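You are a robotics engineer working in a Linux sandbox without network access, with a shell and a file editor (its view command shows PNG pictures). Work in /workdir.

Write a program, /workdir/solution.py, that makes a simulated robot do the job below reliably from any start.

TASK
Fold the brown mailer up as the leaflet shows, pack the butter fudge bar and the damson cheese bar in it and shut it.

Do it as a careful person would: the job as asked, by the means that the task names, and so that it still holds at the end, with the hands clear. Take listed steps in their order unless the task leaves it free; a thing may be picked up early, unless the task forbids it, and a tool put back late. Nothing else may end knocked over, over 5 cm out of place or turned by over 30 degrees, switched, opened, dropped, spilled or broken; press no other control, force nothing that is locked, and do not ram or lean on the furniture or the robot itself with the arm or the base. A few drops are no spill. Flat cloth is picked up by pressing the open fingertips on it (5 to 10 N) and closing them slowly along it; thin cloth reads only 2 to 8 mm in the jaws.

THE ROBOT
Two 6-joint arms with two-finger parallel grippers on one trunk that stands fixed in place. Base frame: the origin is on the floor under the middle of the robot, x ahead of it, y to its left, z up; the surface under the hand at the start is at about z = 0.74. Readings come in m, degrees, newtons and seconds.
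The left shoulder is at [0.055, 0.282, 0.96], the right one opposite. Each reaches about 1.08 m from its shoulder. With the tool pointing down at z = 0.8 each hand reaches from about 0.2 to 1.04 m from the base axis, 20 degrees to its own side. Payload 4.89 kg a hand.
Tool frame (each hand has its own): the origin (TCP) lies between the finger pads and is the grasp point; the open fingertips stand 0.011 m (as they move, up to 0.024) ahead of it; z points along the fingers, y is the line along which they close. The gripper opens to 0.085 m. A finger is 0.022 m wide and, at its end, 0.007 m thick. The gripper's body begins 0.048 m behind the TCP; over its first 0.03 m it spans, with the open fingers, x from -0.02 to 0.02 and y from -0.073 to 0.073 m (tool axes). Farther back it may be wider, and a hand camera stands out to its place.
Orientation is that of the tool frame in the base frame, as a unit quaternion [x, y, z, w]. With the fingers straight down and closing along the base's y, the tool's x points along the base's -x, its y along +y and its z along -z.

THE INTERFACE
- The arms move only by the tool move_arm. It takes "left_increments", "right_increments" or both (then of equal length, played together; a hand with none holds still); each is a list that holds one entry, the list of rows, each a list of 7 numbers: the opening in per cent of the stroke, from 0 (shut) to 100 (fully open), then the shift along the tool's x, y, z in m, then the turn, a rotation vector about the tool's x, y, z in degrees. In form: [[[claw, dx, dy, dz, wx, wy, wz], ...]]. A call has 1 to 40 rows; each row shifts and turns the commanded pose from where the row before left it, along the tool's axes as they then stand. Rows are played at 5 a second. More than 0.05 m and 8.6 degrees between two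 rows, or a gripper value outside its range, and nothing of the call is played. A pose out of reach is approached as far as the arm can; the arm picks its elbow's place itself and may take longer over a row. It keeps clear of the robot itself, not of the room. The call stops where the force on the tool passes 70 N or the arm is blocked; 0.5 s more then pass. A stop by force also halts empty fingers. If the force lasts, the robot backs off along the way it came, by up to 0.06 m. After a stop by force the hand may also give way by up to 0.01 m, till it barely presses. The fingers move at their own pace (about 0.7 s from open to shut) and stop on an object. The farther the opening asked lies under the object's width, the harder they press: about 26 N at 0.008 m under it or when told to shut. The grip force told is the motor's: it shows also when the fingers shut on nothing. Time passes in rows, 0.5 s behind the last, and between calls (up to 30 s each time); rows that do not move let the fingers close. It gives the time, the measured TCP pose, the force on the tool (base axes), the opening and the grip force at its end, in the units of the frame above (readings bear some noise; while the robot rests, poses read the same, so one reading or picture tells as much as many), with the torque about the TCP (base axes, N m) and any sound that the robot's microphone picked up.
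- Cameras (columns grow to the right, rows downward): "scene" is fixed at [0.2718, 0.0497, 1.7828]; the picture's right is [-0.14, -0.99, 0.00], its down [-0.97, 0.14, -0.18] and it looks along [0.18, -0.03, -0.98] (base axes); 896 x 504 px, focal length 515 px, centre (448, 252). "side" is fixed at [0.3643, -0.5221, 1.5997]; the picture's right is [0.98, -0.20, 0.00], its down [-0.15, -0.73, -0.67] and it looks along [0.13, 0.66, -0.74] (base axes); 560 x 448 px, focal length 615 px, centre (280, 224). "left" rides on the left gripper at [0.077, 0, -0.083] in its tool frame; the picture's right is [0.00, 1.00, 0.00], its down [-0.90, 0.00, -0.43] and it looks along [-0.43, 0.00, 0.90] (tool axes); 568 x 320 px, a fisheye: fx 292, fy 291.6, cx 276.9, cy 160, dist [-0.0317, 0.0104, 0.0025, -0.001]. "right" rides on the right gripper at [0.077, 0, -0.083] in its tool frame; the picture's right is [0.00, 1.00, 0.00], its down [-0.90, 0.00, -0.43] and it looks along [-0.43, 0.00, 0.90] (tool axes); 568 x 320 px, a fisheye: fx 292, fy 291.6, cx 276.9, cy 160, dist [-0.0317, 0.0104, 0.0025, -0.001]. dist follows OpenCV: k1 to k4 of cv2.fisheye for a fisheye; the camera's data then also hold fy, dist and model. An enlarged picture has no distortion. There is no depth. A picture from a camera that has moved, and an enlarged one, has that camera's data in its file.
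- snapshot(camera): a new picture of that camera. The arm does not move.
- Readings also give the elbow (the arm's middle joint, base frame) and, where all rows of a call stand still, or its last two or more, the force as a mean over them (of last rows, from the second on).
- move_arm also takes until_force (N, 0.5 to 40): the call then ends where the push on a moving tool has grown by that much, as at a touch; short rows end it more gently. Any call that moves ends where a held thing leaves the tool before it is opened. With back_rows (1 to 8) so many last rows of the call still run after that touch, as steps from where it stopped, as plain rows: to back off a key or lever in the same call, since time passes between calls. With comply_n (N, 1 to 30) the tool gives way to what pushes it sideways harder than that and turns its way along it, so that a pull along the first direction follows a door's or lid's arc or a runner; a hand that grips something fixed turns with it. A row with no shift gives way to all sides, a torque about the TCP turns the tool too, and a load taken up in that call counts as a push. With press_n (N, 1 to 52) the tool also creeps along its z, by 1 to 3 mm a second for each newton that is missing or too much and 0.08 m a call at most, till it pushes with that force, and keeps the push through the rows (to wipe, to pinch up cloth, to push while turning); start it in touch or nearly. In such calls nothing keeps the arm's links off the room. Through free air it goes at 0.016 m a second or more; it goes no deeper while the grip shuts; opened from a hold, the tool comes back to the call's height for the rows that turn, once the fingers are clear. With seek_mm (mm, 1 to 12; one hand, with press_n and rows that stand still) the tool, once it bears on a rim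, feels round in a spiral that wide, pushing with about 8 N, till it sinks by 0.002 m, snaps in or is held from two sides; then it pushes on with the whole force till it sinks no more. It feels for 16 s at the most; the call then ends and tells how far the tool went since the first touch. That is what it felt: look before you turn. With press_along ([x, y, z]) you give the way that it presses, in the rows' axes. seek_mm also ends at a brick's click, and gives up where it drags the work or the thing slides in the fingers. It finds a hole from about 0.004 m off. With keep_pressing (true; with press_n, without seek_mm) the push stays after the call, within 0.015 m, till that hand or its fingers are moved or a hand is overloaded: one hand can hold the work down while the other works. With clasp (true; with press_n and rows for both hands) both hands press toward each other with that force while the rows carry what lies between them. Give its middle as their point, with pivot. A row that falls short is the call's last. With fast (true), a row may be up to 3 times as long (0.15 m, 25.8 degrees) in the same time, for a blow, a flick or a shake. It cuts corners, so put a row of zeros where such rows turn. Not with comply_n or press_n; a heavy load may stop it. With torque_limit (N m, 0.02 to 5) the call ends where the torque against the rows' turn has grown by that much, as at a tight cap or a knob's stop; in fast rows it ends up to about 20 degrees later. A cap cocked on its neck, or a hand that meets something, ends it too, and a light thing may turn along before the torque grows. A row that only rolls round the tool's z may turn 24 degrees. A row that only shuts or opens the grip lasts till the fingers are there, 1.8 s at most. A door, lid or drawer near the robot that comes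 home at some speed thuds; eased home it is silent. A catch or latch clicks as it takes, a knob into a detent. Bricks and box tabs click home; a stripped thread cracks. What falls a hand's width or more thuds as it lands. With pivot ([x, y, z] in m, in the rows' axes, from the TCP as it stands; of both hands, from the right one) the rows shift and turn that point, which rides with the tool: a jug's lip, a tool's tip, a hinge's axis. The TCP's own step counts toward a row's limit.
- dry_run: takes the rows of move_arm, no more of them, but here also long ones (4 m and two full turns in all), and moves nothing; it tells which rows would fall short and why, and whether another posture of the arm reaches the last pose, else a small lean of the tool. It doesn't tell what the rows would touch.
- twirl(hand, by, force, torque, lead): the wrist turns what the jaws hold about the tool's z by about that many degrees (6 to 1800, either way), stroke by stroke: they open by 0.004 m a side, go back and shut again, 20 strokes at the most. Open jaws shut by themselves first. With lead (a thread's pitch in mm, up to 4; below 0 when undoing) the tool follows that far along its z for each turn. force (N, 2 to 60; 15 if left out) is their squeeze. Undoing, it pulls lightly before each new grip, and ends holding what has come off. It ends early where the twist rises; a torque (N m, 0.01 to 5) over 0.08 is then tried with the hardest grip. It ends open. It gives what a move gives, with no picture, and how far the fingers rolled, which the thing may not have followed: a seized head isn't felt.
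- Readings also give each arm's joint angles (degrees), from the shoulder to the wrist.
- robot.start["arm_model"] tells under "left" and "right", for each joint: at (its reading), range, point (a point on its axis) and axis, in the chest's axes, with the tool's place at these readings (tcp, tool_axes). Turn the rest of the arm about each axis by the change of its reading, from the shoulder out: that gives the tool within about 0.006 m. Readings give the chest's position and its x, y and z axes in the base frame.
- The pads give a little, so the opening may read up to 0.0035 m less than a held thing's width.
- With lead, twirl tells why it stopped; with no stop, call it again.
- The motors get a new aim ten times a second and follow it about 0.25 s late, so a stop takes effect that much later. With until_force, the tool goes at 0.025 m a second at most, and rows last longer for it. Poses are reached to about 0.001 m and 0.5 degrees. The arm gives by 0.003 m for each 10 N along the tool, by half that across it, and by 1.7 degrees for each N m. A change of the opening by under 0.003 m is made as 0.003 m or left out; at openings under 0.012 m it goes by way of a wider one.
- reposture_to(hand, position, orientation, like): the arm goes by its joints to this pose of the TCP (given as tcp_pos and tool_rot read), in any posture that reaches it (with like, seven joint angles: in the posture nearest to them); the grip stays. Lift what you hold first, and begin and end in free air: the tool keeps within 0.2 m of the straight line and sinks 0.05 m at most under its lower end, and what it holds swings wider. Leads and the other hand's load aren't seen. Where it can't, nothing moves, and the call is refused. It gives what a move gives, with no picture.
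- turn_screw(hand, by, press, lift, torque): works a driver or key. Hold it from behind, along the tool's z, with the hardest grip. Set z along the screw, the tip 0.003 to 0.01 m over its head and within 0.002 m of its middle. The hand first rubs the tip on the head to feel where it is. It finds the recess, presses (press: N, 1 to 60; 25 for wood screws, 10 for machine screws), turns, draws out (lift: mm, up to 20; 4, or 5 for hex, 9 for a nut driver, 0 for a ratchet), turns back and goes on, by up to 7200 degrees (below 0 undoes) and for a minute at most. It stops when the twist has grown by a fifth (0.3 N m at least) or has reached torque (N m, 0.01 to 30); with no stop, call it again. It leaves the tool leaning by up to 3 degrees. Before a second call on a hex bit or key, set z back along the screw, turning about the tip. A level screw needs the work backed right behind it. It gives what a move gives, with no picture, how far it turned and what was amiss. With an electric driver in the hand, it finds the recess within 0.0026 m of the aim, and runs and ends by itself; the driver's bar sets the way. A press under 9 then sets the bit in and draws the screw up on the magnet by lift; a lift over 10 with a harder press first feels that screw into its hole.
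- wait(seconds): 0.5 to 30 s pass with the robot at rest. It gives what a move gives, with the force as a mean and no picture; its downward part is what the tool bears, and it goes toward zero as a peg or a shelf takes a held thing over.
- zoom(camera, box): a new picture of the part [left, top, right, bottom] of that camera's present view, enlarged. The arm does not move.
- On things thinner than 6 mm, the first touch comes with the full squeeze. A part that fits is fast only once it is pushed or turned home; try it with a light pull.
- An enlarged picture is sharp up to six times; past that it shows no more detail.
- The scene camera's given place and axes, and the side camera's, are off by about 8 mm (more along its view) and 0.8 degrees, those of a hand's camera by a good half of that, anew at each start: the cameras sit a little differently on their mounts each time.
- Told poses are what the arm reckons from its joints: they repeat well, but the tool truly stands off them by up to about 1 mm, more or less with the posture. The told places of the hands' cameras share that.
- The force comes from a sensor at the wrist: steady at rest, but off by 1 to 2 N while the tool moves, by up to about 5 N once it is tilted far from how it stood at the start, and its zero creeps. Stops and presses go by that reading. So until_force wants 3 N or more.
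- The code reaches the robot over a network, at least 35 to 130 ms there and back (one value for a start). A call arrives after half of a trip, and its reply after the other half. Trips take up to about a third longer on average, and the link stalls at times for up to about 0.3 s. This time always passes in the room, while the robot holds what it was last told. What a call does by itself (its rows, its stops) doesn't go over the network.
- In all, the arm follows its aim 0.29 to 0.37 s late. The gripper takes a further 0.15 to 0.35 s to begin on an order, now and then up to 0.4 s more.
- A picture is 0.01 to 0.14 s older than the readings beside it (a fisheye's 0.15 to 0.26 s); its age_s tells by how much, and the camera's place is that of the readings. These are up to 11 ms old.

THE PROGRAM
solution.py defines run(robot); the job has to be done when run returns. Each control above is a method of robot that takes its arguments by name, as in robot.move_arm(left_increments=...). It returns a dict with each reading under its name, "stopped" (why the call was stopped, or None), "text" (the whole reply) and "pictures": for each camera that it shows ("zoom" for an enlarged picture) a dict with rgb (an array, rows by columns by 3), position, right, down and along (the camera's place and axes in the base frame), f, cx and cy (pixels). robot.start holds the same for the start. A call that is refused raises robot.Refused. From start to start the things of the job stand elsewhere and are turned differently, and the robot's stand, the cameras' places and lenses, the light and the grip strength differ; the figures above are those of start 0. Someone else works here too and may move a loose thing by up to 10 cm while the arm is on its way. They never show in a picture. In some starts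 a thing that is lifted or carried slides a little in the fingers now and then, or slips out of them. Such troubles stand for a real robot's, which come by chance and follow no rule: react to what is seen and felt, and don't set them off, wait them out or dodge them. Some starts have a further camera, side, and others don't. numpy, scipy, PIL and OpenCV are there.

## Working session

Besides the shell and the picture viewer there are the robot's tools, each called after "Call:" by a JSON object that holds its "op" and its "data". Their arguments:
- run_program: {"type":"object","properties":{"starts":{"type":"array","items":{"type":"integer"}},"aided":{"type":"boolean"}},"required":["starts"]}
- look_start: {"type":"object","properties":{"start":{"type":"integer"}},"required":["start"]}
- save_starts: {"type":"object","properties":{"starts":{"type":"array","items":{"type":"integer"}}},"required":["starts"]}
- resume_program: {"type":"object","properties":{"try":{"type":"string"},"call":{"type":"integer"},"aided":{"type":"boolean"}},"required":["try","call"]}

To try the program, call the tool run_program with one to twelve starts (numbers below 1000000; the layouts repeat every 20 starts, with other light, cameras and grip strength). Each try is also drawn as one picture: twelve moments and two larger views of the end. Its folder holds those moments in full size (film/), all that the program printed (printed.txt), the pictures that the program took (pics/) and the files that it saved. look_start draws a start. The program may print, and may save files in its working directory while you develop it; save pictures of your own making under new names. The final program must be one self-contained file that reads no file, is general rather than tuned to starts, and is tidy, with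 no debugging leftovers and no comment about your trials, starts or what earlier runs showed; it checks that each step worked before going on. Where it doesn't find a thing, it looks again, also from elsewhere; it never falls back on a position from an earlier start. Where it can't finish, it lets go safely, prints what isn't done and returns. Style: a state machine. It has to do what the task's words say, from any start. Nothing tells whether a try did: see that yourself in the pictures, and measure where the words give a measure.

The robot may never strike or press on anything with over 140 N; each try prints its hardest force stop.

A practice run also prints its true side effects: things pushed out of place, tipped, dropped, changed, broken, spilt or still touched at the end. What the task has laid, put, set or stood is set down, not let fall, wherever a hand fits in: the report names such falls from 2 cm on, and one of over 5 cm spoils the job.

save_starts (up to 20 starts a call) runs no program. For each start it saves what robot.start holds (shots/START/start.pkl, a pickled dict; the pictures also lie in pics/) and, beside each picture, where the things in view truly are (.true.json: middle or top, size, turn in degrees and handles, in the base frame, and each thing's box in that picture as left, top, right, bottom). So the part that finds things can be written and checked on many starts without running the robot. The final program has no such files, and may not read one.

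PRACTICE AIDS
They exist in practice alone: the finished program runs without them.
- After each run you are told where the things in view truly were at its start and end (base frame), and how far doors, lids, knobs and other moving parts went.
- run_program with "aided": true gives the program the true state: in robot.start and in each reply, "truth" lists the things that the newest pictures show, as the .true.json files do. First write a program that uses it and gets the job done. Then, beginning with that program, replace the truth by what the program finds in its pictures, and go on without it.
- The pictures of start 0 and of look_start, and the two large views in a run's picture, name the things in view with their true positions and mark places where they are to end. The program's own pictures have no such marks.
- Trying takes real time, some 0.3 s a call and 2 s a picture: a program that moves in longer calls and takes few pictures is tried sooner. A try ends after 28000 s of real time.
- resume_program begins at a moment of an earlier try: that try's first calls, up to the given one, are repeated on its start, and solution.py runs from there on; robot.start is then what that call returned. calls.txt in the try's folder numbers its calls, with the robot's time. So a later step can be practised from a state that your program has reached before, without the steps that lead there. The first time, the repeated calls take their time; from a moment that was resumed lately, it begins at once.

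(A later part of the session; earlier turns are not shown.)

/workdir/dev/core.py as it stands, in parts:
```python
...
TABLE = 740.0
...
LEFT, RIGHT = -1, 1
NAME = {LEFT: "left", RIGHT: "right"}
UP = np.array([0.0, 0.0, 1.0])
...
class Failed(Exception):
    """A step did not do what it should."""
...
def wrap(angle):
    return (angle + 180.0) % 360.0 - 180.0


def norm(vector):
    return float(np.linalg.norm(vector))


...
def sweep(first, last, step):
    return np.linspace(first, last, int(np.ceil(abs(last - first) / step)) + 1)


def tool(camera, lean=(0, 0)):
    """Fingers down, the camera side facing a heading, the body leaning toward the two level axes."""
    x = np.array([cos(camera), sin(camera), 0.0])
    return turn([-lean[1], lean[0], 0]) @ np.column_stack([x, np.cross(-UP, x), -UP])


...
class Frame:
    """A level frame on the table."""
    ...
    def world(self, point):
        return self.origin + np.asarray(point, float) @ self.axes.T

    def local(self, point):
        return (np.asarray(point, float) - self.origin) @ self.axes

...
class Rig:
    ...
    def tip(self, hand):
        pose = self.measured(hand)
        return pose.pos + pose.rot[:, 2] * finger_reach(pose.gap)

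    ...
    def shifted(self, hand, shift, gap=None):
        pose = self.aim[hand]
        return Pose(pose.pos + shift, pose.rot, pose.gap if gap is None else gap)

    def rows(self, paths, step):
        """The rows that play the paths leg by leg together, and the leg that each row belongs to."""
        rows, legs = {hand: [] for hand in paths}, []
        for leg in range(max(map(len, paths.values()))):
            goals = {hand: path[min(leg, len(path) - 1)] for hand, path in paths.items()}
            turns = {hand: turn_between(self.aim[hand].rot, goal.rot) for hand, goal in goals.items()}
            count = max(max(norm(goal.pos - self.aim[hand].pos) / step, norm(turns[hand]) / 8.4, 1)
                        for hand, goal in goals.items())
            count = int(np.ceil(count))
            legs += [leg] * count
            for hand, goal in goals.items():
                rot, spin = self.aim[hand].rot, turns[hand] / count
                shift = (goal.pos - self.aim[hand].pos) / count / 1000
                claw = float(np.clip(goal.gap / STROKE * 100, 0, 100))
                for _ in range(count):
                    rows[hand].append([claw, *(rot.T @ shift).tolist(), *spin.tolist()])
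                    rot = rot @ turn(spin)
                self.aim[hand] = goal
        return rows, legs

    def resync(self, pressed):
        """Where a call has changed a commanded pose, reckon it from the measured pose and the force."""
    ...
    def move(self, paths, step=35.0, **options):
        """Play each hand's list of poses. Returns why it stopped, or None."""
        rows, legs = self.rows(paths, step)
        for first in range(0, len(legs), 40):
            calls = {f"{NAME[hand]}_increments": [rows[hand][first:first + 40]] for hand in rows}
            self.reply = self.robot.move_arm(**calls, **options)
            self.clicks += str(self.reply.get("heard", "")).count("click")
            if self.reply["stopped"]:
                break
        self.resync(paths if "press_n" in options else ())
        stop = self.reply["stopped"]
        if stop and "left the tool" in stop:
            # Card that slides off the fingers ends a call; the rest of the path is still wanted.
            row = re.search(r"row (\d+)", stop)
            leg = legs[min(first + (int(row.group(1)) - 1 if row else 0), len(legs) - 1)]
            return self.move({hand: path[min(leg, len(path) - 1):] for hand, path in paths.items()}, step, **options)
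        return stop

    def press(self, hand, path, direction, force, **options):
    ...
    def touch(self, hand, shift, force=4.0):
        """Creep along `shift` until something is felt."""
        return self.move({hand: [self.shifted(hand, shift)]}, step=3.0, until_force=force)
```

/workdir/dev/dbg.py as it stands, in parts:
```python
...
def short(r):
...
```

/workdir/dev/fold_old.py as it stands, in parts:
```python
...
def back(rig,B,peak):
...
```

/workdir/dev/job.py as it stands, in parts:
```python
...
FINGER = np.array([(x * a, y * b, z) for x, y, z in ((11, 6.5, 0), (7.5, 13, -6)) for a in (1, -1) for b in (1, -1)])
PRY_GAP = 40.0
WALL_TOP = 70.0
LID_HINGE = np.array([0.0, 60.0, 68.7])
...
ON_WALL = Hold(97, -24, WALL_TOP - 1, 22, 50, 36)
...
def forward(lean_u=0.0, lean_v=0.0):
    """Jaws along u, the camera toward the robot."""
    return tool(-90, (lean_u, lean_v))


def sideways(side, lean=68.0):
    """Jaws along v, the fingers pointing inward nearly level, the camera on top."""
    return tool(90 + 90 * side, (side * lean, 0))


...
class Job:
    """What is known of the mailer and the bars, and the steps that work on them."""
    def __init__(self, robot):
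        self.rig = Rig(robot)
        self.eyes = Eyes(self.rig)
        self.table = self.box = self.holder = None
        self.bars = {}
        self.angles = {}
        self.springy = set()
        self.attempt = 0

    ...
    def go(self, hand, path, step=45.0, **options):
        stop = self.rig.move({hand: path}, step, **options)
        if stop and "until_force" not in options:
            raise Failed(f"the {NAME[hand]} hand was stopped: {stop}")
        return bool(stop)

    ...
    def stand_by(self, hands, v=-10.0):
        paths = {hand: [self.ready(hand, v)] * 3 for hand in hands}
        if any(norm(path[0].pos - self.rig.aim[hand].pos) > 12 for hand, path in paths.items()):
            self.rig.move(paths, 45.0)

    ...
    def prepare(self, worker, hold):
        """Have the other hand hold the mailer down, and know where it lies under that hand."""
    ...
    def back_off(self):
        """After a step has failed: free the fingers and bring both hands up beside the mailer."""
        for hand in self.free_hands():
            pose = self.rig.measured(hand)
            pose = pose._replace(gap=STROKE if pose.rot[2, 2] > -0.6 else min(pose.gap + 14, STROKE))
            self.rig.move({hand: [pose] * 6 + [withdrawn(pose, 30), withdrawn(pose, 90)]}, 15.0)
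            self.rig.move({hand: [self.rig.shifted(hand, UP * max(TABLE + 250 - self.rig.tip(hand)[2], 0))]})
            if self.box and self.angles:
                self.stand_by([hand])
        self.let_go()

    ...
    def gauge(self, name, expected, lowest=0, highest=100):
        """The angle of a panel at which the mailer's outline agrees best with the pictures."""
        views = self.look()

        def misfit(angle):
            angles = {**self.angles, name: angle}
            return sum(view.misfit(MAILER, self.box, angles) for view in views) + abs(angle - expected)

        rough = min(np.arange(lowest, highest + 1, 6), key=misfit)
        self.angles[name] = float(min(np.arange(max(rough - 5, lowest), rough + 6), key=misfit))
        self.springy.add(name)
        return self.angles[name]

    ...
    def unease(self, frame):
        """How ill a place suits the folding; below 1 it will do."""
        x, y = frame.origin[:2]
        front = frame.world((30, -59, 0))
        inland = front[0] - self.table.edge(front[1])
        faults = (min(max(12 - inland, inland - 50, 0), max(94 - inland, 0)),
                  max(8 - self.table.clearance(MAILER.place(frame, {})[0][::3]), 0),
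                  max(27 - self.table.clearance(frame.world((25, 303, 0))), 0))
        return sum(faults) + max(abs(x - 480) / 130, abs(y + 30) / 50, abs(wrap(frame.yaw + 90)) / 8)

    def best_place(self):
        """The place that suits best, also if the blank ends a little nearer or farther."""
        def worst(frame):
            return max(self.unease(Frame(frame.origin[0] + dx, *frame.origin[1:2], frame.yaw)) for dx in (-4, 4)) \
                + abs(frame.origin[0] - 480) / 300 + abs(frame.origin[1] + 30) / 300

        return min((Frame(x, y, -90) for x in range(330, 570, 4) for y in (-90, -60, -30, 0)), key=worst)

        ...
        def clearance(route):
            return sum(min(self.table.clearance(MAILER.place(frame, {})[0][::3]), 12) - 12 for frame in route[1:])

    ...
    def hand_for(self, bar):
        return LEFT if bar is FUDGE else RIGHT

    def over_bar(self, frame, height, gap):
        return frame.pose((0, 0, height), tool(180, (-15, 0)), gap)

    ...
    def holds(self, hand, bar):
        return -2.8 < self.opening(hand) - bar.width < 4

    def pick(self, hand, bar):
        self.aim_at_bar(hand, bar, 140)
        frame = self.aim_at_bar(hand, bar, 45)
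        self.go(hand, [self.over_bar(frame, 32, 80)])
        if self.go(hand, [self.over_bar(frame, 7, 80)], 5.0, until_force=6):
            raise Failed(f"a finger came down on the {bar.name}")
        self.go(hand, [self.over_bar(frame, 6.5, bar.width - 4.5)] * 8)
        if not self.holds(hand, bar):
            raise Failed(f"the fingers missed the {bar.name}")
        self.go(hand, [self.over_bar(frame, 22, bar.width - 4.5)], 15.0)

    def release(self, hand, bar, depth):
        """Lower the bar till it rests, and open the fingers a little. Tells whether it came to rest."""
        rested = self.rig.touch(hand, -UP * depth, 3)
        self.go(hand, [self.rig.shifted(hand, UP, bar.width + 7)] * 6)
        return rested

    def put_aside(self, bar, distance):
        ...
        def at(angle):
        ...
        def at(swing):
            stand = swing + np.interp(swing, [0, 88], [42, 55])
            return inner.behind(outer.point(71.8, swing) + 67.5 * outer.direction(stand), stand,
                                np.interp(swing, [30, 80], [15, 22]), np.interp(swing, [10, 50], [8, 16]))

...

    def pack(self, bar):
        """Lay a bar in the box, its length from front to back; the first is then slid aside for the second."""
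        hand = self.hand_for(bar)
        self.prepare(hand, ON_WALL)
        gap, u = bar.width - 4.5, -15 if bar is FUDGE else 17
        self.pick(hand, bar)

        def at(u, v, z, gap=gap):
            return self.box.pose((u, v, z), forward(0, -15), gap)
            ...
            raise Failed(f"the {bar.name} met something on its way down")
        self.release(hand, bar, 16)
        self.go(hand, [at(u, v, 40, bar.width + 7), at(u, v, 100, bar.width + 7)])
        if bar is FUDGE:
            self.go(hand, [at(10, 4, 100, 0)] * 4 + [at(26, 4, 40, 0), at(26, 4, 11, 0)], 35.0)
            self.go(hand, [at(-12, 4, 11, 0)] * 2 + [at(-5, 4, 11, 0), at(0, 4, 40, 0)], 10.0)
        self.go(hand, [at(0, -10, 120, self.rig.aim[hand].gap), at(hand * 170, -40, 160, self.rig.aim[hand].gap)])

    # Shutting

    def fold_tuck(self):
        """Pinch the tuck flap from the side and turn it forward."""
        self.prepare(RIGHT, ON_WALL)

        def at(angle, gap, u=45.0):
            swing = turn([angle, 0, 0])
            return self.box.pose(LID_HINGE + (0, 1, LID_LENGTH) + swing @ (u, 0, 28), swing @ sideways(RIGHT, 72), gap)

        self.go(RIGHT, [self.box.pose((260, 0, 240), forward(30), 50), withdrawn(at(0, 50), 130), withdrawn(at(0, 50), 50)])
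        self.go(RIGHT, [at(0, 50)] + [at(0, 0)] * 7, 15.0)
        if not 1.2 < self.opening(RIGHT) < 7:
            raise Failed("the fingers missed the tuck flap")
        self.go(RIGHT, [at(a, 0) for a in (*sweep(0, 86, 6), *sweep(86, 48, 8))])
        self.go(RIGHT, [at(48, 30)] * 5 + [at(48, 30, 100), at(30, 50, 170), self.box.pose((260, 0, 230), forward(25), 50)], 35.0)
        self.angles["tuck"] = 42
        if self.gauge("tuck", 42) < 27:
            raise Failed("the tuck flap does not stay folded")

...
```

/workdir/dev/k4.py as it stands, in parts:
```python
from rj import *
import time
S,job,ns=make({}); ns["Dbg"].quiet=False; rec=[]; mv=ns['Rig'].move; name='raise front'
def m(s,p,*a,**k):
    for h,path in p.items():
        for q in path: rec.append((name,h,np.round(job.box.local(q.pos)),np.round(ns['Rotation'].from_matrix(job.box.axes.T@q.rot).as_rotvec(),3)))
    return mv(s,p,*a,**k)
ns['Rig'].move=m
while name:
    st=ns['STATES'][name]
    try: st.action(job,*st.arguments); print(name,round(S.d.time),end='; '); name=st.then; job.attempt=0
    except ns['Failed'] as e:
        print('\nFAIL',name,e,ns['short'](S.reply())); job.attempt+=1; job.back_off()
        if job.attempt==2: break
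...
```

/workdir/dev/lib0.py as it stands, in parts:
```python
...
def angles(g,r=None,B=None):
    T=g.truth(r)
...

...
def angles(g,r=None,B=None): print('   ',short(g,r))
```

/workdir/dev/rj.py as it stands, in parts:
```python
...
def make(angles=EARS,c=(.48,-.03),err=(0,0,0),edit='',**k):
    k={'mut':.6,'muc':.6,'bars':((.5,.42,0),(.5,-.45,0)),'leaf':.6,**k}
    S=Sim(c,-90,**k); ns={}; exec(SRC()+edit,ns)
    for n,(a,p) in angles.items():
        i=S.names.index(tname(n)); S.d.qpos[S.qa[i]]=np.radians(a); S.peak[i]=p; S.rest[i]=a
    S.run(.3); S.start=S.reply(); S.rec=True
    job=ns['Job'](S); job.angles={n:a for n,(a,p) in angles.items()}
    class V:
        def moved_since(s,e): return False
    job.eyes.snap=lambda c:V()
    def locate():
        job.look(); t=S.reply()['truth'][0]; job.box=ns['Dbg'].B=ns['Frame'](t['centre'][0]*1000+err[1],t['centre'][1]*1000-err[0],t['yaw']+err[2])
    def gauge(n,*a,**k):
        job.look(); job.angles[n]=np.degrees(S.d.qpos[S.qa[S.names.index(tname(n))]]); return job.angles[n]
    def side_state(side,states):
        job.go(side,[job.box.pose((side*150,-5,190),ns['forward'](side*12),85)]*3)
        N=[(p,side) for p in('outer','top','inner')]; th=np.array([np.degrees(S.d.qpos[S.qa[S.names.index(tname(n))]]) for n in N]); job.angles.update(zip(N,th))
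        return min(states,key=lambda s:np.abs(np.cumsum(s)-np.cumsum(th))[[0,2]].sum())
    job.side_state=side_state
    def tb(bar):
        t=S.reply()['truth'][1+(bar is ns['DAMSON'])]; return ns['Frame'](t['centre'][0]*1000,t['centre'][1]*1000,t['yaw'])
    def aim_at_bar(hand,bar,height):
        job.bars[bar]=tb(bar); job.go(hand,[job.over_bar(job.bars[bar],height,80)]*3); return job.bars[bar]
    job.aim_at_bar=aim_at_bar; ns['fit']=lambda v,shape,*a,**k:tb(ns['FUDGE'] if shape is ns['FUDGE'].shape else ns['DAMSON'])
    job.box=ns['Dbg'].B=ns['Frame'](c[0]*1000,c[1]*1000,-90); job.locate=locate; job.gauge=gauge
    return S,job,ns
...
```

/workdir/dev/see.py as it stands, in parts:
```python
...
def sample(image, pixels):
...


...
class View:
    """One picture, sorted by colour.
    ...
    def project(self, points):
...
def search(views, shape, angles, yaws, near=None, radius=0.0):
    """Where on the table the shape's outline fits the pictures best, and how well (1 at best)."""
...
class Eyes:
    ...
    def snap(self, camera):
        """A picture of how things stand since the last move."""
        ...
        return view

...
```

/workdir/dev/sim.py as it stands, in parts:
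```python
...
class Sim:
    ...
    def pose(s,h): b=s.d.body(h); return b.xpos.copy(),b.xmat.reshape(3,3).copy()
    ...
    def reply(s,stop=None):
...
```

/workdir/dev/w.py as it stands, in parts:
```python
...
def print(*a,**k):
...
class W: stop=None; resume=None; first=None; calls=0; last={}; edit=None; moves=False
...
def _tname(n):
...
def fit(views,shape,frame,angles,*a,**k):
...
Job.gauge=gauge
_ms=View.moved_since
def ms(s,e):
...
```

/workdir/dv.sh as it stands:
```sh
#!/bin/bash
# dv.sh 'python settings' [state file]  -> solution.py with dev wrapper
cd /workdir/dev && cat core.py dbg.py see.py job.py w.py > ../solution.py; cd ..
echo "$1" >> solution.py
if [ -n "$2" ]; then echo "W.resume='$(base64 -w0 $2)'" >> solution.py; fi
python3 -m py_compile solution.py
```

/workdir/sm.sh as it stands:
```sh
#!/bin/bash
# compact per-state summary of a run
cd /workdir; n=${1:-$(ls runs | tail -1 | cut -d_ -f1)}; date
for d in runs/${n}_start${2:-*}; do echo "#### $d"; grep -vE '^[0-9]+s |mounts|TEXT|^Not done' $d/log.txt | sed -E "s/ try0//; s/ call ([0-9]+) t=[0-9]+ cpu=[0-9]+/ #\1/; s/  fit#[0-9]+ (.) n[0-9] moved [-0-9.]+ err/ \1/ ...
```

```bash
cd /workdir; ./sm.sh 031; grep -n "reach" runs/031_start13/log.txt | head -5 | cut -c1-900
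```

```text
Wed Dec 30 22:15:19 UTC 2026
#### runs/031_start13
 survey #0; b -0.9,1.3,0.3;  edge 0.0 230.0 bars [0.9,2.7,2.0,0.5,-7.1,1.0];  box [381.7 -44.6] -58.7 unease 3.91 clear 32; lay out #10; b 0.6,-2.4,-0.0; b -0.4,-1.9,0.1; b -0.0,-2.8,-0.3; b -0.7,1.3,0.3; b -1.1,0.2,0.3; b -1.1,0.0,0.3; b -1.5,0.0,-0.5;  box [393.  -29.5] -88.5 unease 0.67 clear 15; raise front #42; b -1.5,0.0,-0.5
  COULD not raise the front wall: the pad missed the cards edge.; raise front try1 #55; b -0.8,1.0,-0.6; front 0|0.0; front 51|47.6; raise back #75; b -0.7,0.1,-0.4; back 60|58.6; set back #105; b -0.6,0.1,-0.5; back 89|88.6; set front #121; front 91|89.2; right ears #130; back 83|82.8; front 89|89.2; ear,1,1 83|83.2; ear,1,-1 -30|-31.9
  COULD not fold the right ears in: an ear still stands out.; right ears try1 #143; b -0.6,0.6,-0.5; back 84|82.8; front 88|88.1; ear,1,1 83|83.2; ear,1,-1 -30|-31.9
  COULD not fold the right ears in: an ear still stands out.;
#### runs/031_start19
 survey #0; b -0.5,0.1,-0.6;  edge 0.0 330.0 bars [-1.3,-2.9,1.0,-2.4,3.8,-1.0];  box [ 521.4 -148.1] 23.4 unease 14.18 clear 89; lay out #10; b 0.9,0.3,-0.4; b -0.2,-0.6,-0.7; b 0.8,0.1,-0.5; b -0.5,-0.1,-0.7; b 0.3,0.2,-0.5; b -0.2,-0.2,-0.7; b -0.0,0.4,-0.7; b 0.0,0.1,-0.4; b 0.3,-0.0,-0.5; b -0.4,0.2,0.3; b -0.3,0.1,0.2; b 0.1,-0.3,-0.3;  box [486.7 -38.1] -84.3 unease 0.71 clear 54; raise front #64; b -0.1,-0.1,-0.3; front 53|48.4; raise back #84; b 0.3,0.4,-0.1; back 61|58.8; set back #114; b 1.2,-0.0,-0.5; back 90|89.4; set front #130; front 92|89.1; right ears #139; back 84|83.3; front 85|83.0; ear,1,1 83|82.8; ear,1,-1 83|83.0; left ears #148; b 1.2,-0.0,-0.3; back 83|82.6; front 85|83.7; ear,-1,1 83|86.2; ear,-1,-1 83|82.6; square #167; front 85|83.7; back 83|82.6; front 85|83.7; back 83|82.6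; raise left #167; b 1.2,0.0,-0.3; outer,-1 38|39.5; lock left #187; outer,-1 95|89.6; raise right #197; b -1.0,-0.9,-0.0; outer,1 39|39.8; lock right #217
  COULD not lock the right wall: the right hand was stopped: stopped in row 2 left hand: the force on the tool passed its limit at 70 N the readings are from after the stop; lock right try1 #225; b 0.2,-0.4,0.2; outer,1 91|50.0; pack fudge #250; b 0.6,-1.8,0.4; b 0.6,-1.7,0.4;  bared 73; b 0.9,-0.6,0.3;  bared 8; b 0.0,-1.1,-0.1; b 0.7,-0.3,0.0; b 1.2,-0.1,0.1; pack damson #290; b 0.7,-0.2,0.2; d -0.5,0.2,-0.2; d -0.1,-0.0,-0.2; d 0.1,0.1,-0.7; fold tuck #317; tuck 52|48.3; right wing #323; wing,1 69|69.6
  COULD not fold the lids right wing: a wing of the lid still stands out.; right wing try1 #336; b 1.1,0.2,-0.1; b 1.0,0.2,-0.0; wing,1 89|93.0; left wing #353; b 2.6,-1.3,-0.3; wing,-1 95|92.8; shut #371
  COULD not shut the lid: the lid met something on its way down.; shut try1 #379; b 13.6,-0.2,-0.0
  COULD not shut the lid: the lid met something on its way down.;
#### runs/031_start2
 survey #0; b 0.4,0.1,-0.1;  edge 0.005 279.0 bars [1.8,-0.8,0.0,-6.1,-1.5,2.0];  box [ 499.  -125.6] 65.9 unease 19.48 clear 32; lay out #10; b 0.7,-0.4,-1.4; b 0.3,-0.4,-0.6; b 0.5,-0.6,-0.7; b 0.5,0.1,-0.2; b -0.0,0.8,-0.7; b 0.2,1.1,-0.6; b -0.0,0.7,-0.6; b 0.3,0.8,-0.5; b 0.2,0.6,-0.1; b 0.7,1.0,-0.0; b 0.0,0.6,-0.6; b -0.2,0.4,-0.5; b -1.5,0.2,-0.1; b -1.4,0.1,-0.0; b -1.1,0.4,0.3; b -0.9,0.1,0.4; b -1.2,0.4,0.3
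  COULD not lay the blank out: the blank does not come to lie square.; lay out try1 #91;  box [456.4 -34.8] -85.7 unease 0.54 clear 27; raise front #91; b -1.2,0.6,0.3; front 51|48.5; raise back #111; b -1.0,0.2,-0.4; back 61|58.6; set back #141; b -0.5,0.1,0.2; back 91|90.3; set front #157; front 92|89.7; right ears #166; back 84|83.8; front 85|84.0; ear,1,1 83|83.0; ear,1,-1 83|83.9; left ears #175; b -0.5,0.8,0.2; back 85|83.7; front 86|84.4; ear,-1,1 83|85.5; ear,-1,-1 83|82.6; square #194; front 86|84.4; back 85|83.7; front 86|84.4; back 85|83.7; raise left #194; b -0.5,-0.1,0.2; outer,-1 40|40.3; lock left #214; outer,-1 90|89.6; raise right #226; b -1.4,0.3,0.1; outer,1 39|40.1; lock right #246; outer,1 80|89.6; pack fudge #263; b -0.2,0.6,-0.4; b 0.3,-1.0,-0.6; b -0.2,-1.0,0.0; b -1.3,-0.6,-0.9; pack damson #291; b -0.5,0.3,-0.3; d -1.2,0.2,-0.6; d -0.2,0.5,-0.6; d 0.6,1.1,-0.7; fold tuck #318; tuck 52|48.4; right wing #324; wing,1 87|91.8; left wing #331; b -0.9,0.8,-0.5; wing,-1 92|92.2; shut #349
  COULD not shut the lid: the lid met something on its way down.; shut try1 #357; b -1.5,0.1,-0.6; b -1.0,-0.9,0.1; lid 90|90.4;The mailer is folded,packed and shut.;
#### runs/031_start6
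 survey #0; b -0.1,-0.0,-0.3;  edge -0.0 430.0 bars [1.1,-7.0,0.0,5.1,0.6,1.0];  box [554.1 -70.9] -118.3 unease 11.42 clear 62; lay out #14; d 0.6,-1.0,0.2; d 0.3,-1.3,0.2; d 0.5,-0.5,-0.3; b -0.1,0.0,-0.3; b 0.2,0.3,-0.1; b 0.1,-0.3,-0.1; b -0.7,0.7,0.0; b -0.7,0.3,0.1; b -0.7,1.1,-0.5;  box [525.2 -36.4] -96.5 unease 0.81 clear 87; raise front #55; b -0.3,1.1,-0.5; front 52|48.5; raise back #76; b -0.4,1.0,-0.2; back 61|59.1; set back #106; b 0.4,0.8,-0.2; back 91|90.6; set front #122; front 92|89.9; right ears #131; back 85|84.5; front 86|84.2; ear,1,1 83|82.7; ear,1,-1 83|83.1; left ears #140; b 0.9,0.8,-0.1; back 85|84.4; front 86|85.3; ear,-1,1 83|83.9; ear,-1,-1 83|82.5; square #159; front 86|85.3; back 85|84.4; front 86|85.3; back 85|84.4; raise left #159; b 0.6,0.9,-0.1; outer,-1 39|39.2; lock left #179; outer,-1 90|89.6; raise right #189; b -0.6,0.2,-0.1; outer,1 38|38.2; lock right #209; outer,1 83|89.6; pack fudge #219; b 0.9,-0.2,0.0; b 1.1,0.7,0.5; b 1.4,0.0,0.2; b 1.9,-0.8,0.3; pack damson #247; b 0.6,0.4,0.1; d 0.6,-0.7,-0.3; d None; d -0.1,-0.5,0.2; d 0.4,-0.9,-0.5; fold tuck #278; tuck 52|50.3; right wing #284; wing,1 89|91.3; left wing #291; b 0.7,-0.1,0.6; wing,-1 91|91.0; shut #309; b 0.5,-0.4,-0.1; lid 90|91.0;The mailer is folded,packed and shut.;
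126:   TEXT right hand out of reach, approached as far as the arm can: row 4 (row 4: the arm would meet the robot's body; short by 0.012 m and 1.0 degrees) / right joints allow a turn about the tool's z of: [0.0, 0.0]
128:   TEXT right hand out of reach, approached as far as the arm can: row 1 (row 1: the arm would meet the robot's body; short by 0.011 m and 0.0 degrees) / right joints allow a turn about the tool's z of: [0.0, 0.0]
149:   TEXT right hand out of reach, approached as far as the arm can: row 11 (row 11: the arm would meet the robot's body; short by 0.004 m and 3.0 degrees) / right joints allow a turn about the tool's z of: [0.0, -130.0]
151:   TEXT right hand out of reach, approached as far as the arm can: row 1 (row 1: the arm would meet the robot's body; short by 0.012 m and 0.0 degrees) / right joints allow a turn about the tool's z of: [0.0, -130.0]
```

```bash
cd /workdir && cp dev/job.py dev/job_031b.py && python3 - <<'EOF'
import re
def sub(path, old, new):
    s=open(path).read(); assert s.count(old)==1,(path,old,s.count(old)); open(path,'w').write(s.replace(old,new))
sub('dev/core.py','''            if self.reply["stopped"]:
                break
        self.resync(paths if "press_n" in options else ())
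        stop = self.reply["stopped"]
        if stop and "left the tool" in stop:
            # Card that slides off the fingers ends a call; the rest of the path is still wanted.
            row = re.search(r"row (\\d+)", stop)
            leg = legs[min(first + (int(row.group(1)) - 1 if row else 0), len(legs) - 1)]
            return self.move({hand: path[min(leg, len(path) - 1):] for hand, path in paths.items()}, step, **options)
        return stop
''','''            stop, short = self.reply["stopped"], re.search("out of reach.*", self.reply["text"])
            if stop or short:
                break
        self.resync(paths if "press_n" in options else ())
        if stop and "left the tool" not in stop or not (stop or short):
            return stop
        # A call also ends where card slides off the fingers or a pose is just out of reach: the rest is still wanted.
        row = re.search(r"row (\\d+)", stop or short.group())
        leg = legs[min(first + (int(row.group(1)) - 1 if row else 0), len(legs) - 1)]
        if not stop:
            if any(norm(rest(path, leg)[0].pos - self.aim[hand].pos) > 25 for hand, path in paths.items()):
                return "out of reach"
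            leg += 1
        if leg <= legs[-1]:
            return self.move({hand: rest(path, leg) for hand, path in paths.items()}, step, **options)
        return None
''')
sub('dev/core.py','''            goals = {hand: path[min(leg, len(path) - 1)] for hand, path in paths.items()}
''','''            goals = {hand: rest(path, leg)[0] for hand, path in paths.items()}
''')
sub('dev/core.py','''def tool(camera''','''def rest(path, leg):
    return path[min(leg, len(path) - 1):]


def tool(camera''')
J='dev/job.py'
sub(J,'swing @ sideways(RIGHT, 72)','swing @ sideways(RIGHT, 70)')
sub(J,'''(*sweep(0, 86, 6), *sweep(86, 48, 8))])
        self.go(RIGHT, [at(48, 30)] * 5 + [at(48, 30, 100),''','''(*sweep(0, 80, 6), *sweep(80, 44, 8))])
        self.go(RIGHT, [at(44, 30)] * 5 + [at(44, 30, 100),''')
sub(J,'''        self.angles["tuck"] = 42
        if self.gauge("tuck", 42) < 27:''','''        self.angles["tuck"] = 39
        if self.gauge("tuck", 39) < 25:''')
sub(J,'''        front = frame.world((30, -59, 0))
''','''        front, far = frame.world((30, -59, 0)), frame.world((25, 303, 0))
''')
sub(J,'''                  max(27 - self.table.clearance(frame.world((25, 303, 0))), 0))
        return sum(faults) + max(abs(x - 480) / 130, abs(y + 30) / 50, abs(wrap(frame.yaw + 90)) / 8)''','''                  max(27 - self.table.clearance(far), 0),
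                  max(norm(far[:2] - RIGHT_SHOULDER) - REACH, 0))
        return sum(faults) + max(abs(x - 490) / 115, abs(y + 30) / 35, abs(wrap(frame.yaw + 90)) / 5)''')
sub(J,'for y in (-90, -60, -30, 0))','for y in (-50, -30, -10))')
sub(J,'''PRY_GAP = 40.0
''','''RIGHT_SHOULDER = np.array([55.0, -282.0])
REACH = 808.0
PRY_GAP = 40.0
''')
sub(J,'np.arange(max(rough - 5, lowest), rough + 6)','np.arange(max(rough - 5, lowest), min(rough + 5, highest) + 1)')
sub(J,'self.table = self.box = self.holder = None','self.table = self.box = self.holder = self.carried = None')
sub(J,'''        """After a step has failed: free the fingers and bring both hands up beside the mailer."""
''','''        """After a step has failed: free the fingers and bring both hands up beside the mailer."""
        if self.carried:
            self.put_back(self.carried)
''')
sub(J,'''        self.go(hand, [self.over_bar(frame, 22, bar.width - 4.5)], 15.0)

    def release(self, hand, bar, depth):
        """Lower the bar till it rests, and open the fingers a little. Tells whether it came to rest."""
        rested = self.rig.touch(hand, -UP * depth, 3)
        self.go(hand, [self.rig.shifted(hand, UP, bar.width + 7)] * 6)
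        return rested
''','''        self.carried = bar
        self.go(hand, [self.over_bar(frame, 22, bar.width - 4.5)], 15.0)

    def release(self, hand, bar, depth):
        """Lower the bar till it rests, and open the fingers a little."""
        if depth:
            self.rig.touch(hand, -UP * depth, 3)
        self.carried = None
        self.go(hand, [self.rig.shifted(hand, UP, bar.width + 7)] * 6)

    def put_back(self, bar):
        """Set a bar that is still in the fingers down where it was last seen."""
        hand, frame, gap = self.hand_for(bar), self.bars[bar], bar.width - 4.5
        self.carried = None
        if self.holds(hand, bar):
            rise = TABLE + 100 - self.rig.tip(hand)[2]
            if norm(self.rig.tip(hand)[:2] - frame.origin[:2]) > 20 and self.angles:
                self.rig.move({hand: [self.rig.shifted(hand, UP * rise), self.over_bar(frame, 100, gap)]}, 25.0)
            self.rig.move({hand: [self.over_bar(frame, 22, gap)]}, 25.0)
            self.release(hand, bar, 22)
''')
s=open(J).read()
a=s.index('    def pack(self, bar):'); b=s.index('    # Shutting')
s=s[:a]+'''    def over_box(self, u, v, z, gap):
        return self.box.pose((u, v, z), forward(0, -15), gap)

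    def shows_in_box(self, hand, bar):
        self.go(hand, [self.over_box(0, -10, 130, 50)] * 3)
        view = self.eyes.snap(NAME[hand])
        level = np.dstack([*np.meshgrid(np.arange(-80, 81, 2), np.arange(-40, 55, 2)), np.full((48, 81), 23)])
        return 4 * sample(view.colours[bar.shape.colour], view.project(self.box.world(level))).sum() > 600

    def lay_in(self, hand, bar):
        """See how the bar sits in the fingers, then lower it into the box, its length from front to back."""
        gap, u = bar.width - 4.5, -15 if bar is FUDGE else 17
        self.go(hand, [self.over_box(hand * 215, 0, 22, gap)] * 3, 25.0)
        self.bars[bar] = Frame(*self.box.world((hand * 215, 0, 0))[:2], self.box.yaw + 90)
        held = Frame(*self.bars[bar].origin[:2], self.box.yaw + 90, TABLE + 15)
        seen = self.holds(hand, bar) and fit([self.eyes.snap(NAME[hand])], bar.shape, held, {}, reaches=(40, 20, 10, 4))
        if not seen:
            raise Failed(f"the {bar.name} slipped")
        v = 4 - self.box.local(seen.origin)[1]
        self.go(hand, [self.over_box(*spot, gap) for spot in ((hand * 190, v - 10, 100), (hand * 60, v - 5, 100), (u, v, 92))], 30.0)
        if not self.holds(hand, bar):
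            raise Failed(f"the {bar.name} slipped")
        self.go(hand, [self.over_box(u, v, 4, gap)], 4.0, until_force=3.5)
        if self.box.local(self.rig.tip(hand))[2] > 40:
            raise Failed(f"the {bar.name} met something on its way down")
        self.release(hand, bar, 0)
        self.go(hand, [self.over_box(u, v, z, bar.width + 7) for z in (40, 100)])

    def pack(self, bar):
        """Lay a bar in the box; the first is then slid aside for the second."""
        hand = self.hand_for(bar)
        self.prepare(hand, ON_WALL)
        if not (self.attempt and self.shows_in_box(hand, bar)):
            if self.attempt:
                self.stand_by([hand])
            self.pick(hand, bar)
            self.lay_in(hand, bar)
        if bar is FUDGE:
            self.go(hand, [self.over_box(10, 4, 100, 0)] * 4 + [self.over_box(26, 4, 40, 0)], 35.0)
            if not self.go(hand, [self.over_box(26, 4, 11, 0)], 5.0, until_force=5):
                self.go(hand, [self.over_box(-12, 4, 11, 0)], 5.0, until_force=10)
            self.go(hand, [self.rig.shifted(hand, self.box.axes @ (7, 0, z)) for z in (0, 30)] + [self.over_box(0, 0, 100, 0)], 20.0)
        packed = self.shows_in_box(hand, bar)
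        self.go(hand, [self.over_box(hand * 170, -40, 160, 50)])
        if not packed:
            raise Failed(f"the {bar.name} does not show in the box")

'''+s[b:]
open(J,'w').write(s)
sub('dev/w.py','_ms=View.moved_since','''_ss=Job.side_state
def side_state(s,side,states):
    r=_ss(s,side,states); g=[W.last.get(_tname((p,side)),(0,{})) for p in('outer','top','inner')]
    print(f"  side {side} {r[0]:.0f}/{r[1]}/{r[2]} true "+'/'.join(f"{t.get('now',-1):.0f}"+('' if W.calls-c<4 else 'old') for c,t in g)); return r
Job.side_state=side_state
_sib=Job.shows_in_box
def sib(s,hand,bar):
    r=_sib(s,hand,bar); view=s.eyes.snap(NAME[hand])
    level = np.dstack([*np.meshgrid(np.arange(-80, 81, 2), np.arange(-40, 55, 2)), np.full((48, 81), 23)])
    print(f"  inbox#{W.calls}",r,[int(4*sample(view.colours[c], view.project(s.box.world(level))).sum()) for c in('yellow','purple')]); return r or not s.attempt
Job.shows_in_box=sib
_ms=View.moved_since''')
EOF
grep -n "text" dev/sim.py | head; grep -h "leant\|left the tool" runs/031_start*/log.txt | cut -c1-300 | sort | uniq -c | head
```

```text
181:        r={'stopped':stop,'time':s.d.time,'pictures':{},'text':'','hits':s.hits,'heard':s.heard}; s.hits={}; r['text']='heard '+s.heard if s.heard else ''; s.heard=''
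      1    TEXT right hand out of reach, approached as far as the arm can: row 18 (row 18: joint 4 at its end (1 is at the shoulder); short by 0.003 m and 3.0 degrees) / right joints allow a turn about the tool's z of: [80.0, -260.0] / the right forearm leant on something, up to 18 N
```

```bash
cd /workdir && sed -n '/def move/,/def press/p' dev/core.py && sed -n '/def release/,/def put_aside/p' dev/job.py && grep -n "def shows_in_box" dev/job.py && grep -n "_sib" dev/w.py | head -2
```

```text
    def move(self, paths, step=35.0, **options):
        """Play each hand's list of poses. Returns why it stopped, or None."""
        rows, legs = self.rows(paths, step)
        for first in range(0, len(legs), 40):
            calls = {f"{NAME[hand]}_increments": [rows[hand][first:first + 40]] for hand in rows}
            self.reply = self.robot.move_arm(**calls, **options)
            self.clicks += str(self.reply.get("heard", "")).count("click")
            stop, short = self.reply["stopped"], re.search("out of reach.*", self.reply["text"])
            if stop or short:
                break
        self.resync(paths if "press_n" in options else ())
        if stop and "left the tool" not in stop or not (stop or short):
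            return stop
        # A call also ends where card slides off the fingers or a pose is just out of reach: the rest is still wanted.
        row = re.search(r"row (\d+)", stop or short.group())
        leg = legs[min(first + (int(row.group(1)) - 1 if row else 0), len(legs) - 1)]
        if not stop:
            if any(norm(rest(path, leg)[0].pos - self.aim[hand].pos) > 25 for hand, path in paths.items()):
                return "out of reach"
            leg += 1
        if leg <= legs[-1]:
            return self.move({hand: rest(path, leg) for hand, path in paths.items()}, step, **options)
        return None

    def press(self, hand, path, direction, force, **options):
    def release(self, hand, bar, depth):
        """Lower the bar till it rests, and open the fingers a little."""
        if depth:
            self.rig.touch(hand, -UP * depth, 3)
        self.carried = None
        self.go(hand, [self.rig.shifted(hand, UP, bar.width + 7)] * 6)

    def put_back(self, bar):
        """Set a bar that is still in the fingers down where it was last seen."""
        hand, frame, gap = self.hand_for(bar), self.bars[bar], bar.width - 4.5
        self.carried = None
        if self.holds(hand, bar):
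            rise = TABLE + 100 - self.rig.tip(hand)[2]
            if norm(self.rig.tip(hand)[:2] - frame.origin[:2]) > 20 and self.angles:
                self.rig.move({hand: [self.rig.shifted(hand, UP * rise), self.over_bar(frame, 100, gap)]}, 25.0)
            self.rig.move({hand: [self.over_bar(frame, 22, gap)]}, 25.0)
            self.release(hand, bar, 22)

    def put_aside(self, bar, distance):
689:    def shows_in_box(self, hand, bar):
41:_sib=Job.shows_in_box
43:    r=_sib(s,hand,bar); view=s.eyes.snap(NAME[hand])
```

```bash
cd /workdir && python3 - <<'EOF'
s=open('dev/rj.py').read()
if 'shows_in_box' not in s:
    s=s.replace("    job.side_state=side_state\n","    job.side_state=side_state\n    def sib(hand,bar):\n        job.go(hand,[job.over_box(0,-10,130,50)]*3); return abs(job.box.local(tb(bar).origin)[0])<80\n    job.shows_in_box=sib\n")
open('dev/rj.py','w').write(s)
EOF
cd dev && timeout 550 python3 k4.py > /tmp/k4.out 2>&1; grep -A1 -E "FAIL|Error|Traceback" /tmp/k4.out | cut -c1-220; tail -4 /tmp/k4.out | cut -c1-250; cd .. && ./dv.sh "W.moves=True" && echo built
```

```text
FAIL right wing a wing of the lid still stands out BW91 FW86 LBE90 LFE90 LIW90 LOW90 LWT90 RBE90 RFE90 RIW90 ROW90 RWT90 TF36 @17,-78,1 y-37 b(-21,-44,13 y-39) d(32,-77,13 y-35)
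489s [lF36] r(289,-10,298) o85 | BW91 FW86 LBE90 LFE90 LIW90 LOW90 LWT90 RBE90 RFE90 RIW90 ROW90 RWT90 TF36 @17,-78,1 y-37 b(-21,-44,13 y-39) d(32,-77,13 y-35) left_pada|table=9 left_padb|table=9
--
FAIL shut the lid does not stay shut BW91 FW86 LBE90 LFE90 LIW90 LLW94 LOW90 LWT90 L77 RBE90 RFE90 RIW90 RLW93 ROW90 RWT90 TF98 @0,0,1 y0 b(-53,4,13 y-2) d(11,9,13 y1)
592s l(-282,-9,294) o85 | BW91 FW86 LBE90 LFE90 LIW90 LLW94 LOW90 LWT90 L77 RBE90 RFE90 RIW90 RLW93 ROW90 RWT90 TF98 @-0,0,1 y0 b(-53,4,13 y-2) d(11,9,13 y1) !limit right j1=-97
--
FAIL shut the lid met something on its way down BW91 FW86 LBE90 LFE90 LIW90 LLW94 LOW90 LWT90 L77 RBE90 RFE90 RIW90 RLW93 ROW90 RWT90 TF98 @-0,0,1 y-0 b(-53,4,13 y-2) d(11,9,13 y1)
618s l(-16,-50,179) o70 [rF36] | BW91 FW86 LBE90 LFE90 LIW90 LLW94 LOW90 LWT90 L77 RBE90 RFE90 RIW90 RLW93 ROW90 RWT90 TF98 @-0,0,1 y-0 b(-53,4,13 y-2) d(11,9,13 y1) !limit right j1=-129 !low=1
621s l(-255,-10,214) o85 [rF36] | BW91 FW86 LBE90 LFE90 LIW90 LLW93 LOW90 LWT90 L77 RBE90 RFE90 RIW90 RLW93 ROW90 RWT90 TF98 @-0,0,1 y-0 b(-53,4,13 y-2) d(11,9,13 y1) !limit right j1=-129 !low=1
623s r(139,-24,166) o50 | BW91 FW86 LBE90 LFE90 LIW90 LLW93 LOW90 LWT90 L77 RBE90 RFE90 RIW90 RLW93 ROW90 RWT90 TF98 @-0,0,1 y-0 b(-53,4,13 y-2) d(11,9,13 y1) !limit right j1=-113 !low=1
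BW91 FW86 LBE90 LFE90 LIW90 LLW93 LOW90 LWT90 L77 RBE90 RFE90 RIW90 RLW93 ROW90 RWT90 TF98 @-0,0,1 y-0 b(-53,4,13 y-2) d(11,9,13 y1)
1371
built
```

```bash
cd /workdir && awk '/left wing [0-9]+;/{p=1} p' /tmp/k4.out | sed -E 's/LBE90 LFE90 LIW90 //; s/LOW90 LWT90 //; s/RBE90 RFE90 RIW90 //; s/ROW90 RWT90 //; s/b\(.*y1\)//' | cut -c1-200 | head -24; echo; awk '/pack damson [0-9]+;/{p=1} /FAIL right wing/{p=0} p' /tmp/k4.out | sed -E 's/LBE90 LFE90 LIW90 //; s/LOW90 LWT90 //; s/RBE90 RFE90 RIW90 //; s/ROW90 RWT90 //; s/b\(.*y-?[0-9]+\)//' | cut -c1-230
```

```text
left wing 568; 571s l(-0,66,245) o56 [rF36] | BW90 FW86 LLW94 RBE90 RFE91 RIW90 RLW93 TF35 @-1,-0,1 y-0  !limit right j1=-129 !low=1
574s l(-0,33,167) e-0,-0,2 F-0.1,-0.6,4.2 o56 [rF36] | BW90 FW86 LLW94 L13 RBE90 RFE91 RIW90 RLW93 TF109 @-2,-0,1 y-0  !limit right j1=-129 !low=1 left_backb|tuck_flap=1
579s l(0,-21,96) e0,-2,3 F0.3,-4.3,8.3 o56 [rF36] | BW90 FW86 LLW93 L64 RBE90 RFE91 RIW90 RLW93 TF110 @-2,-0,1 y-0  !limit right j1=-129 !low=1
582s l(-0,-48,86) e0,-1,13 F0.3,-1.2,32.8 o56 | BW91 FW86 LLW93 L78 RLW93 TF98 @-7,-0,1 y-0  !limit right j1=-136 !low=1
583s l(-0,-47,87) F-0.3,1.2,4.4 o56 [rF27] STOP touch | BW91 FW86 LLW94 L78 RLW93 TF98 @-7,-0,1 y-0  left_pada|lid=28 !limit right j1=-139 !low=1 right_pada|table=7 right_padb|table=7
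585s l(0,-48,148) e0,-0,-2 o56 [rF36] | BW91 FW86 LLW94 L77 RLW93 TF98 @-7,-0,1 y-0  right_pada|table=9 right_padb|table=9 !limit right j1=-139 !low=1
587s r(135,-24,101) o50 | BW91 FW86 LLW94 L77 RLW93 TF98 @-7,-0,1 y-0  right_pada|table=3 right_padb|table=3 !limit right j1=-123 !low=1
589s l(-255,-10,213) e-0,0,-2 o85 r(255,-10,215) o85 | BW91 FW86 LLW94 L77 RLW93 TF98 @-7,-0,1 y-0  !limit right j1=-97 !low=1

FAIL shut the lid does not stay shut BW91 FW86 LLW94 L77 RLW93 TF98 @0,0,1 y0 
592s l(-282,-9,294) o85 | BW91 FW86 LLW94 L77 RLW93 TF98 @-0,0,1 y0  !limit right j1=-97
593s l(-282,-9,294) o85 | BW91 FW86 LLW94 L77 RLW93 TF98 @-0,0,1 y0  !limit right j1=-97
594s l(-255,-10,215) o85 | BW91 FW86 LLW94 L77 RLW93 TF98 @-0,0,1 y0  !limit right j1=-97
598s r(296,-9,298) o85 | BW91 FW86 LLW94 L77 RLW93 TF98 @-0,0,1 y0  !limit right j1=-93
599s r(296,-9,298) o85 | BW91 FW86 LLW94 L77 RLW93 TF98 @0,0,1 y0  
600s r(255,-10,215) o85 | BW91 FW86 LLW94 L77 RLW93 TF98 @0,0,1 y-0  !limit right j1=-98
602s r(136,-24,166) o50 | BW91 FW86 LLW93 L76 RLW93 TF98 @0,0,1 y0  !limit right j1=-113 !low=1
604s r(97,-24,83) o50 | BW91 FW86 LLW93 L76 RLW93 TF98 @-0,0,1 y0  !limit right j1=-126 !low=1
606s r(97,-24,69) o50 STOP touch | BW91 FW86 LLW93 L76 RLW93 TF98 @-0,0,1 y-0  !limit right j1=-128 !low=1
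608s r(97,-24,68) e1,-0,14 F2.0,-0.0,35.8 o50 | BW91 FW86 LLW93 L76 RLW93 TF98 @-0,0,1 y-0  !limit right j1=-128 !low=1
610s l(-0,-48,170) o56 [rF36] | BW91 FW86 LLW93 L76 RLW93 TF98 @-0,0,1 y-0  !limit right j1=-128 !low=1
614s l(-0,-48,88) F-0.2,0.6,2.6 o56 [rF36] STOP touch | BW91 FW86 LLW94 L77 RLW93 TF98 @-0,0,1 y-0  !limit right j1=-129 !low=1

FAIL shut the lid met something on its way down BW91 FW86 LLW94 L77 RLW93 TF98 @-0,0,1 y-0 

pack damson 439; 443s [lF36] r(92,61,228) o50 | BW86 FW86 LBE91 LFE91 LIW90 @2,0,1 y0  
446s [lF36] r(45,61,211) o3 | BW86 FW86 LBE91 LFE91 LIW90 L5 @2,0,1 y0  
451s [lF4] r(47,42,204) e2,0,1 F4.7,0.3,2.2 o3 | BW87 FW86 LBE91 LFE91 LIW90 L4 TF43 @5,1,2 y0  
456s [lF36] r(260,0,230) o50 | BW87 FW86 TF38 @8,1,1 y0  left_pada|table=9 left_padb|table=9
459s [lF36] r(255,-10,215) o85 | BW87 FW86 TF38 @8,1,1 y0  left_pada|table=9 left_padb|table=9
fold tuck 459; 465s [lF36] r(121,117,117) o50 | BW87 FW86 TF38 @8,1,1 y0  left_pada|table=9 left_padb|table=9
470s [lF36] r(61,47,117) o50 | BW91 FW86 L4 TF37 @21,-37,1 y-21  left_pada|table=9 left_padb|table=10 right_backb|right_lid_wing=4 right_fb|right_lid_wing=4 lid|right_fb=1
473s [lF36] r(40,56,117) o14 | BW91 FW86 TF36 @22,-43,1 y-24  left_pada|table=9 left_padb|table=9 lid|right_fb=4
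479s [lF36] r(188,22,151) o82 | BW91 FW86 TF36 @17,-78,1 y-37  left_pada|table=9 left_padb|table=9 lid|right_fb=1 lid|right_backb=3
482s [lF36] r(250,-10,200) o82 | BW91 FW86 TF36 @17,-78,1 y-37  left_pada|table=9 left_padb|table=9
486s [lF36] r(255,-10,215) o85 | BW91 FW86 TF36 @17,-78,1 y-37  left_pada|table=9 left_padb|table=9
```

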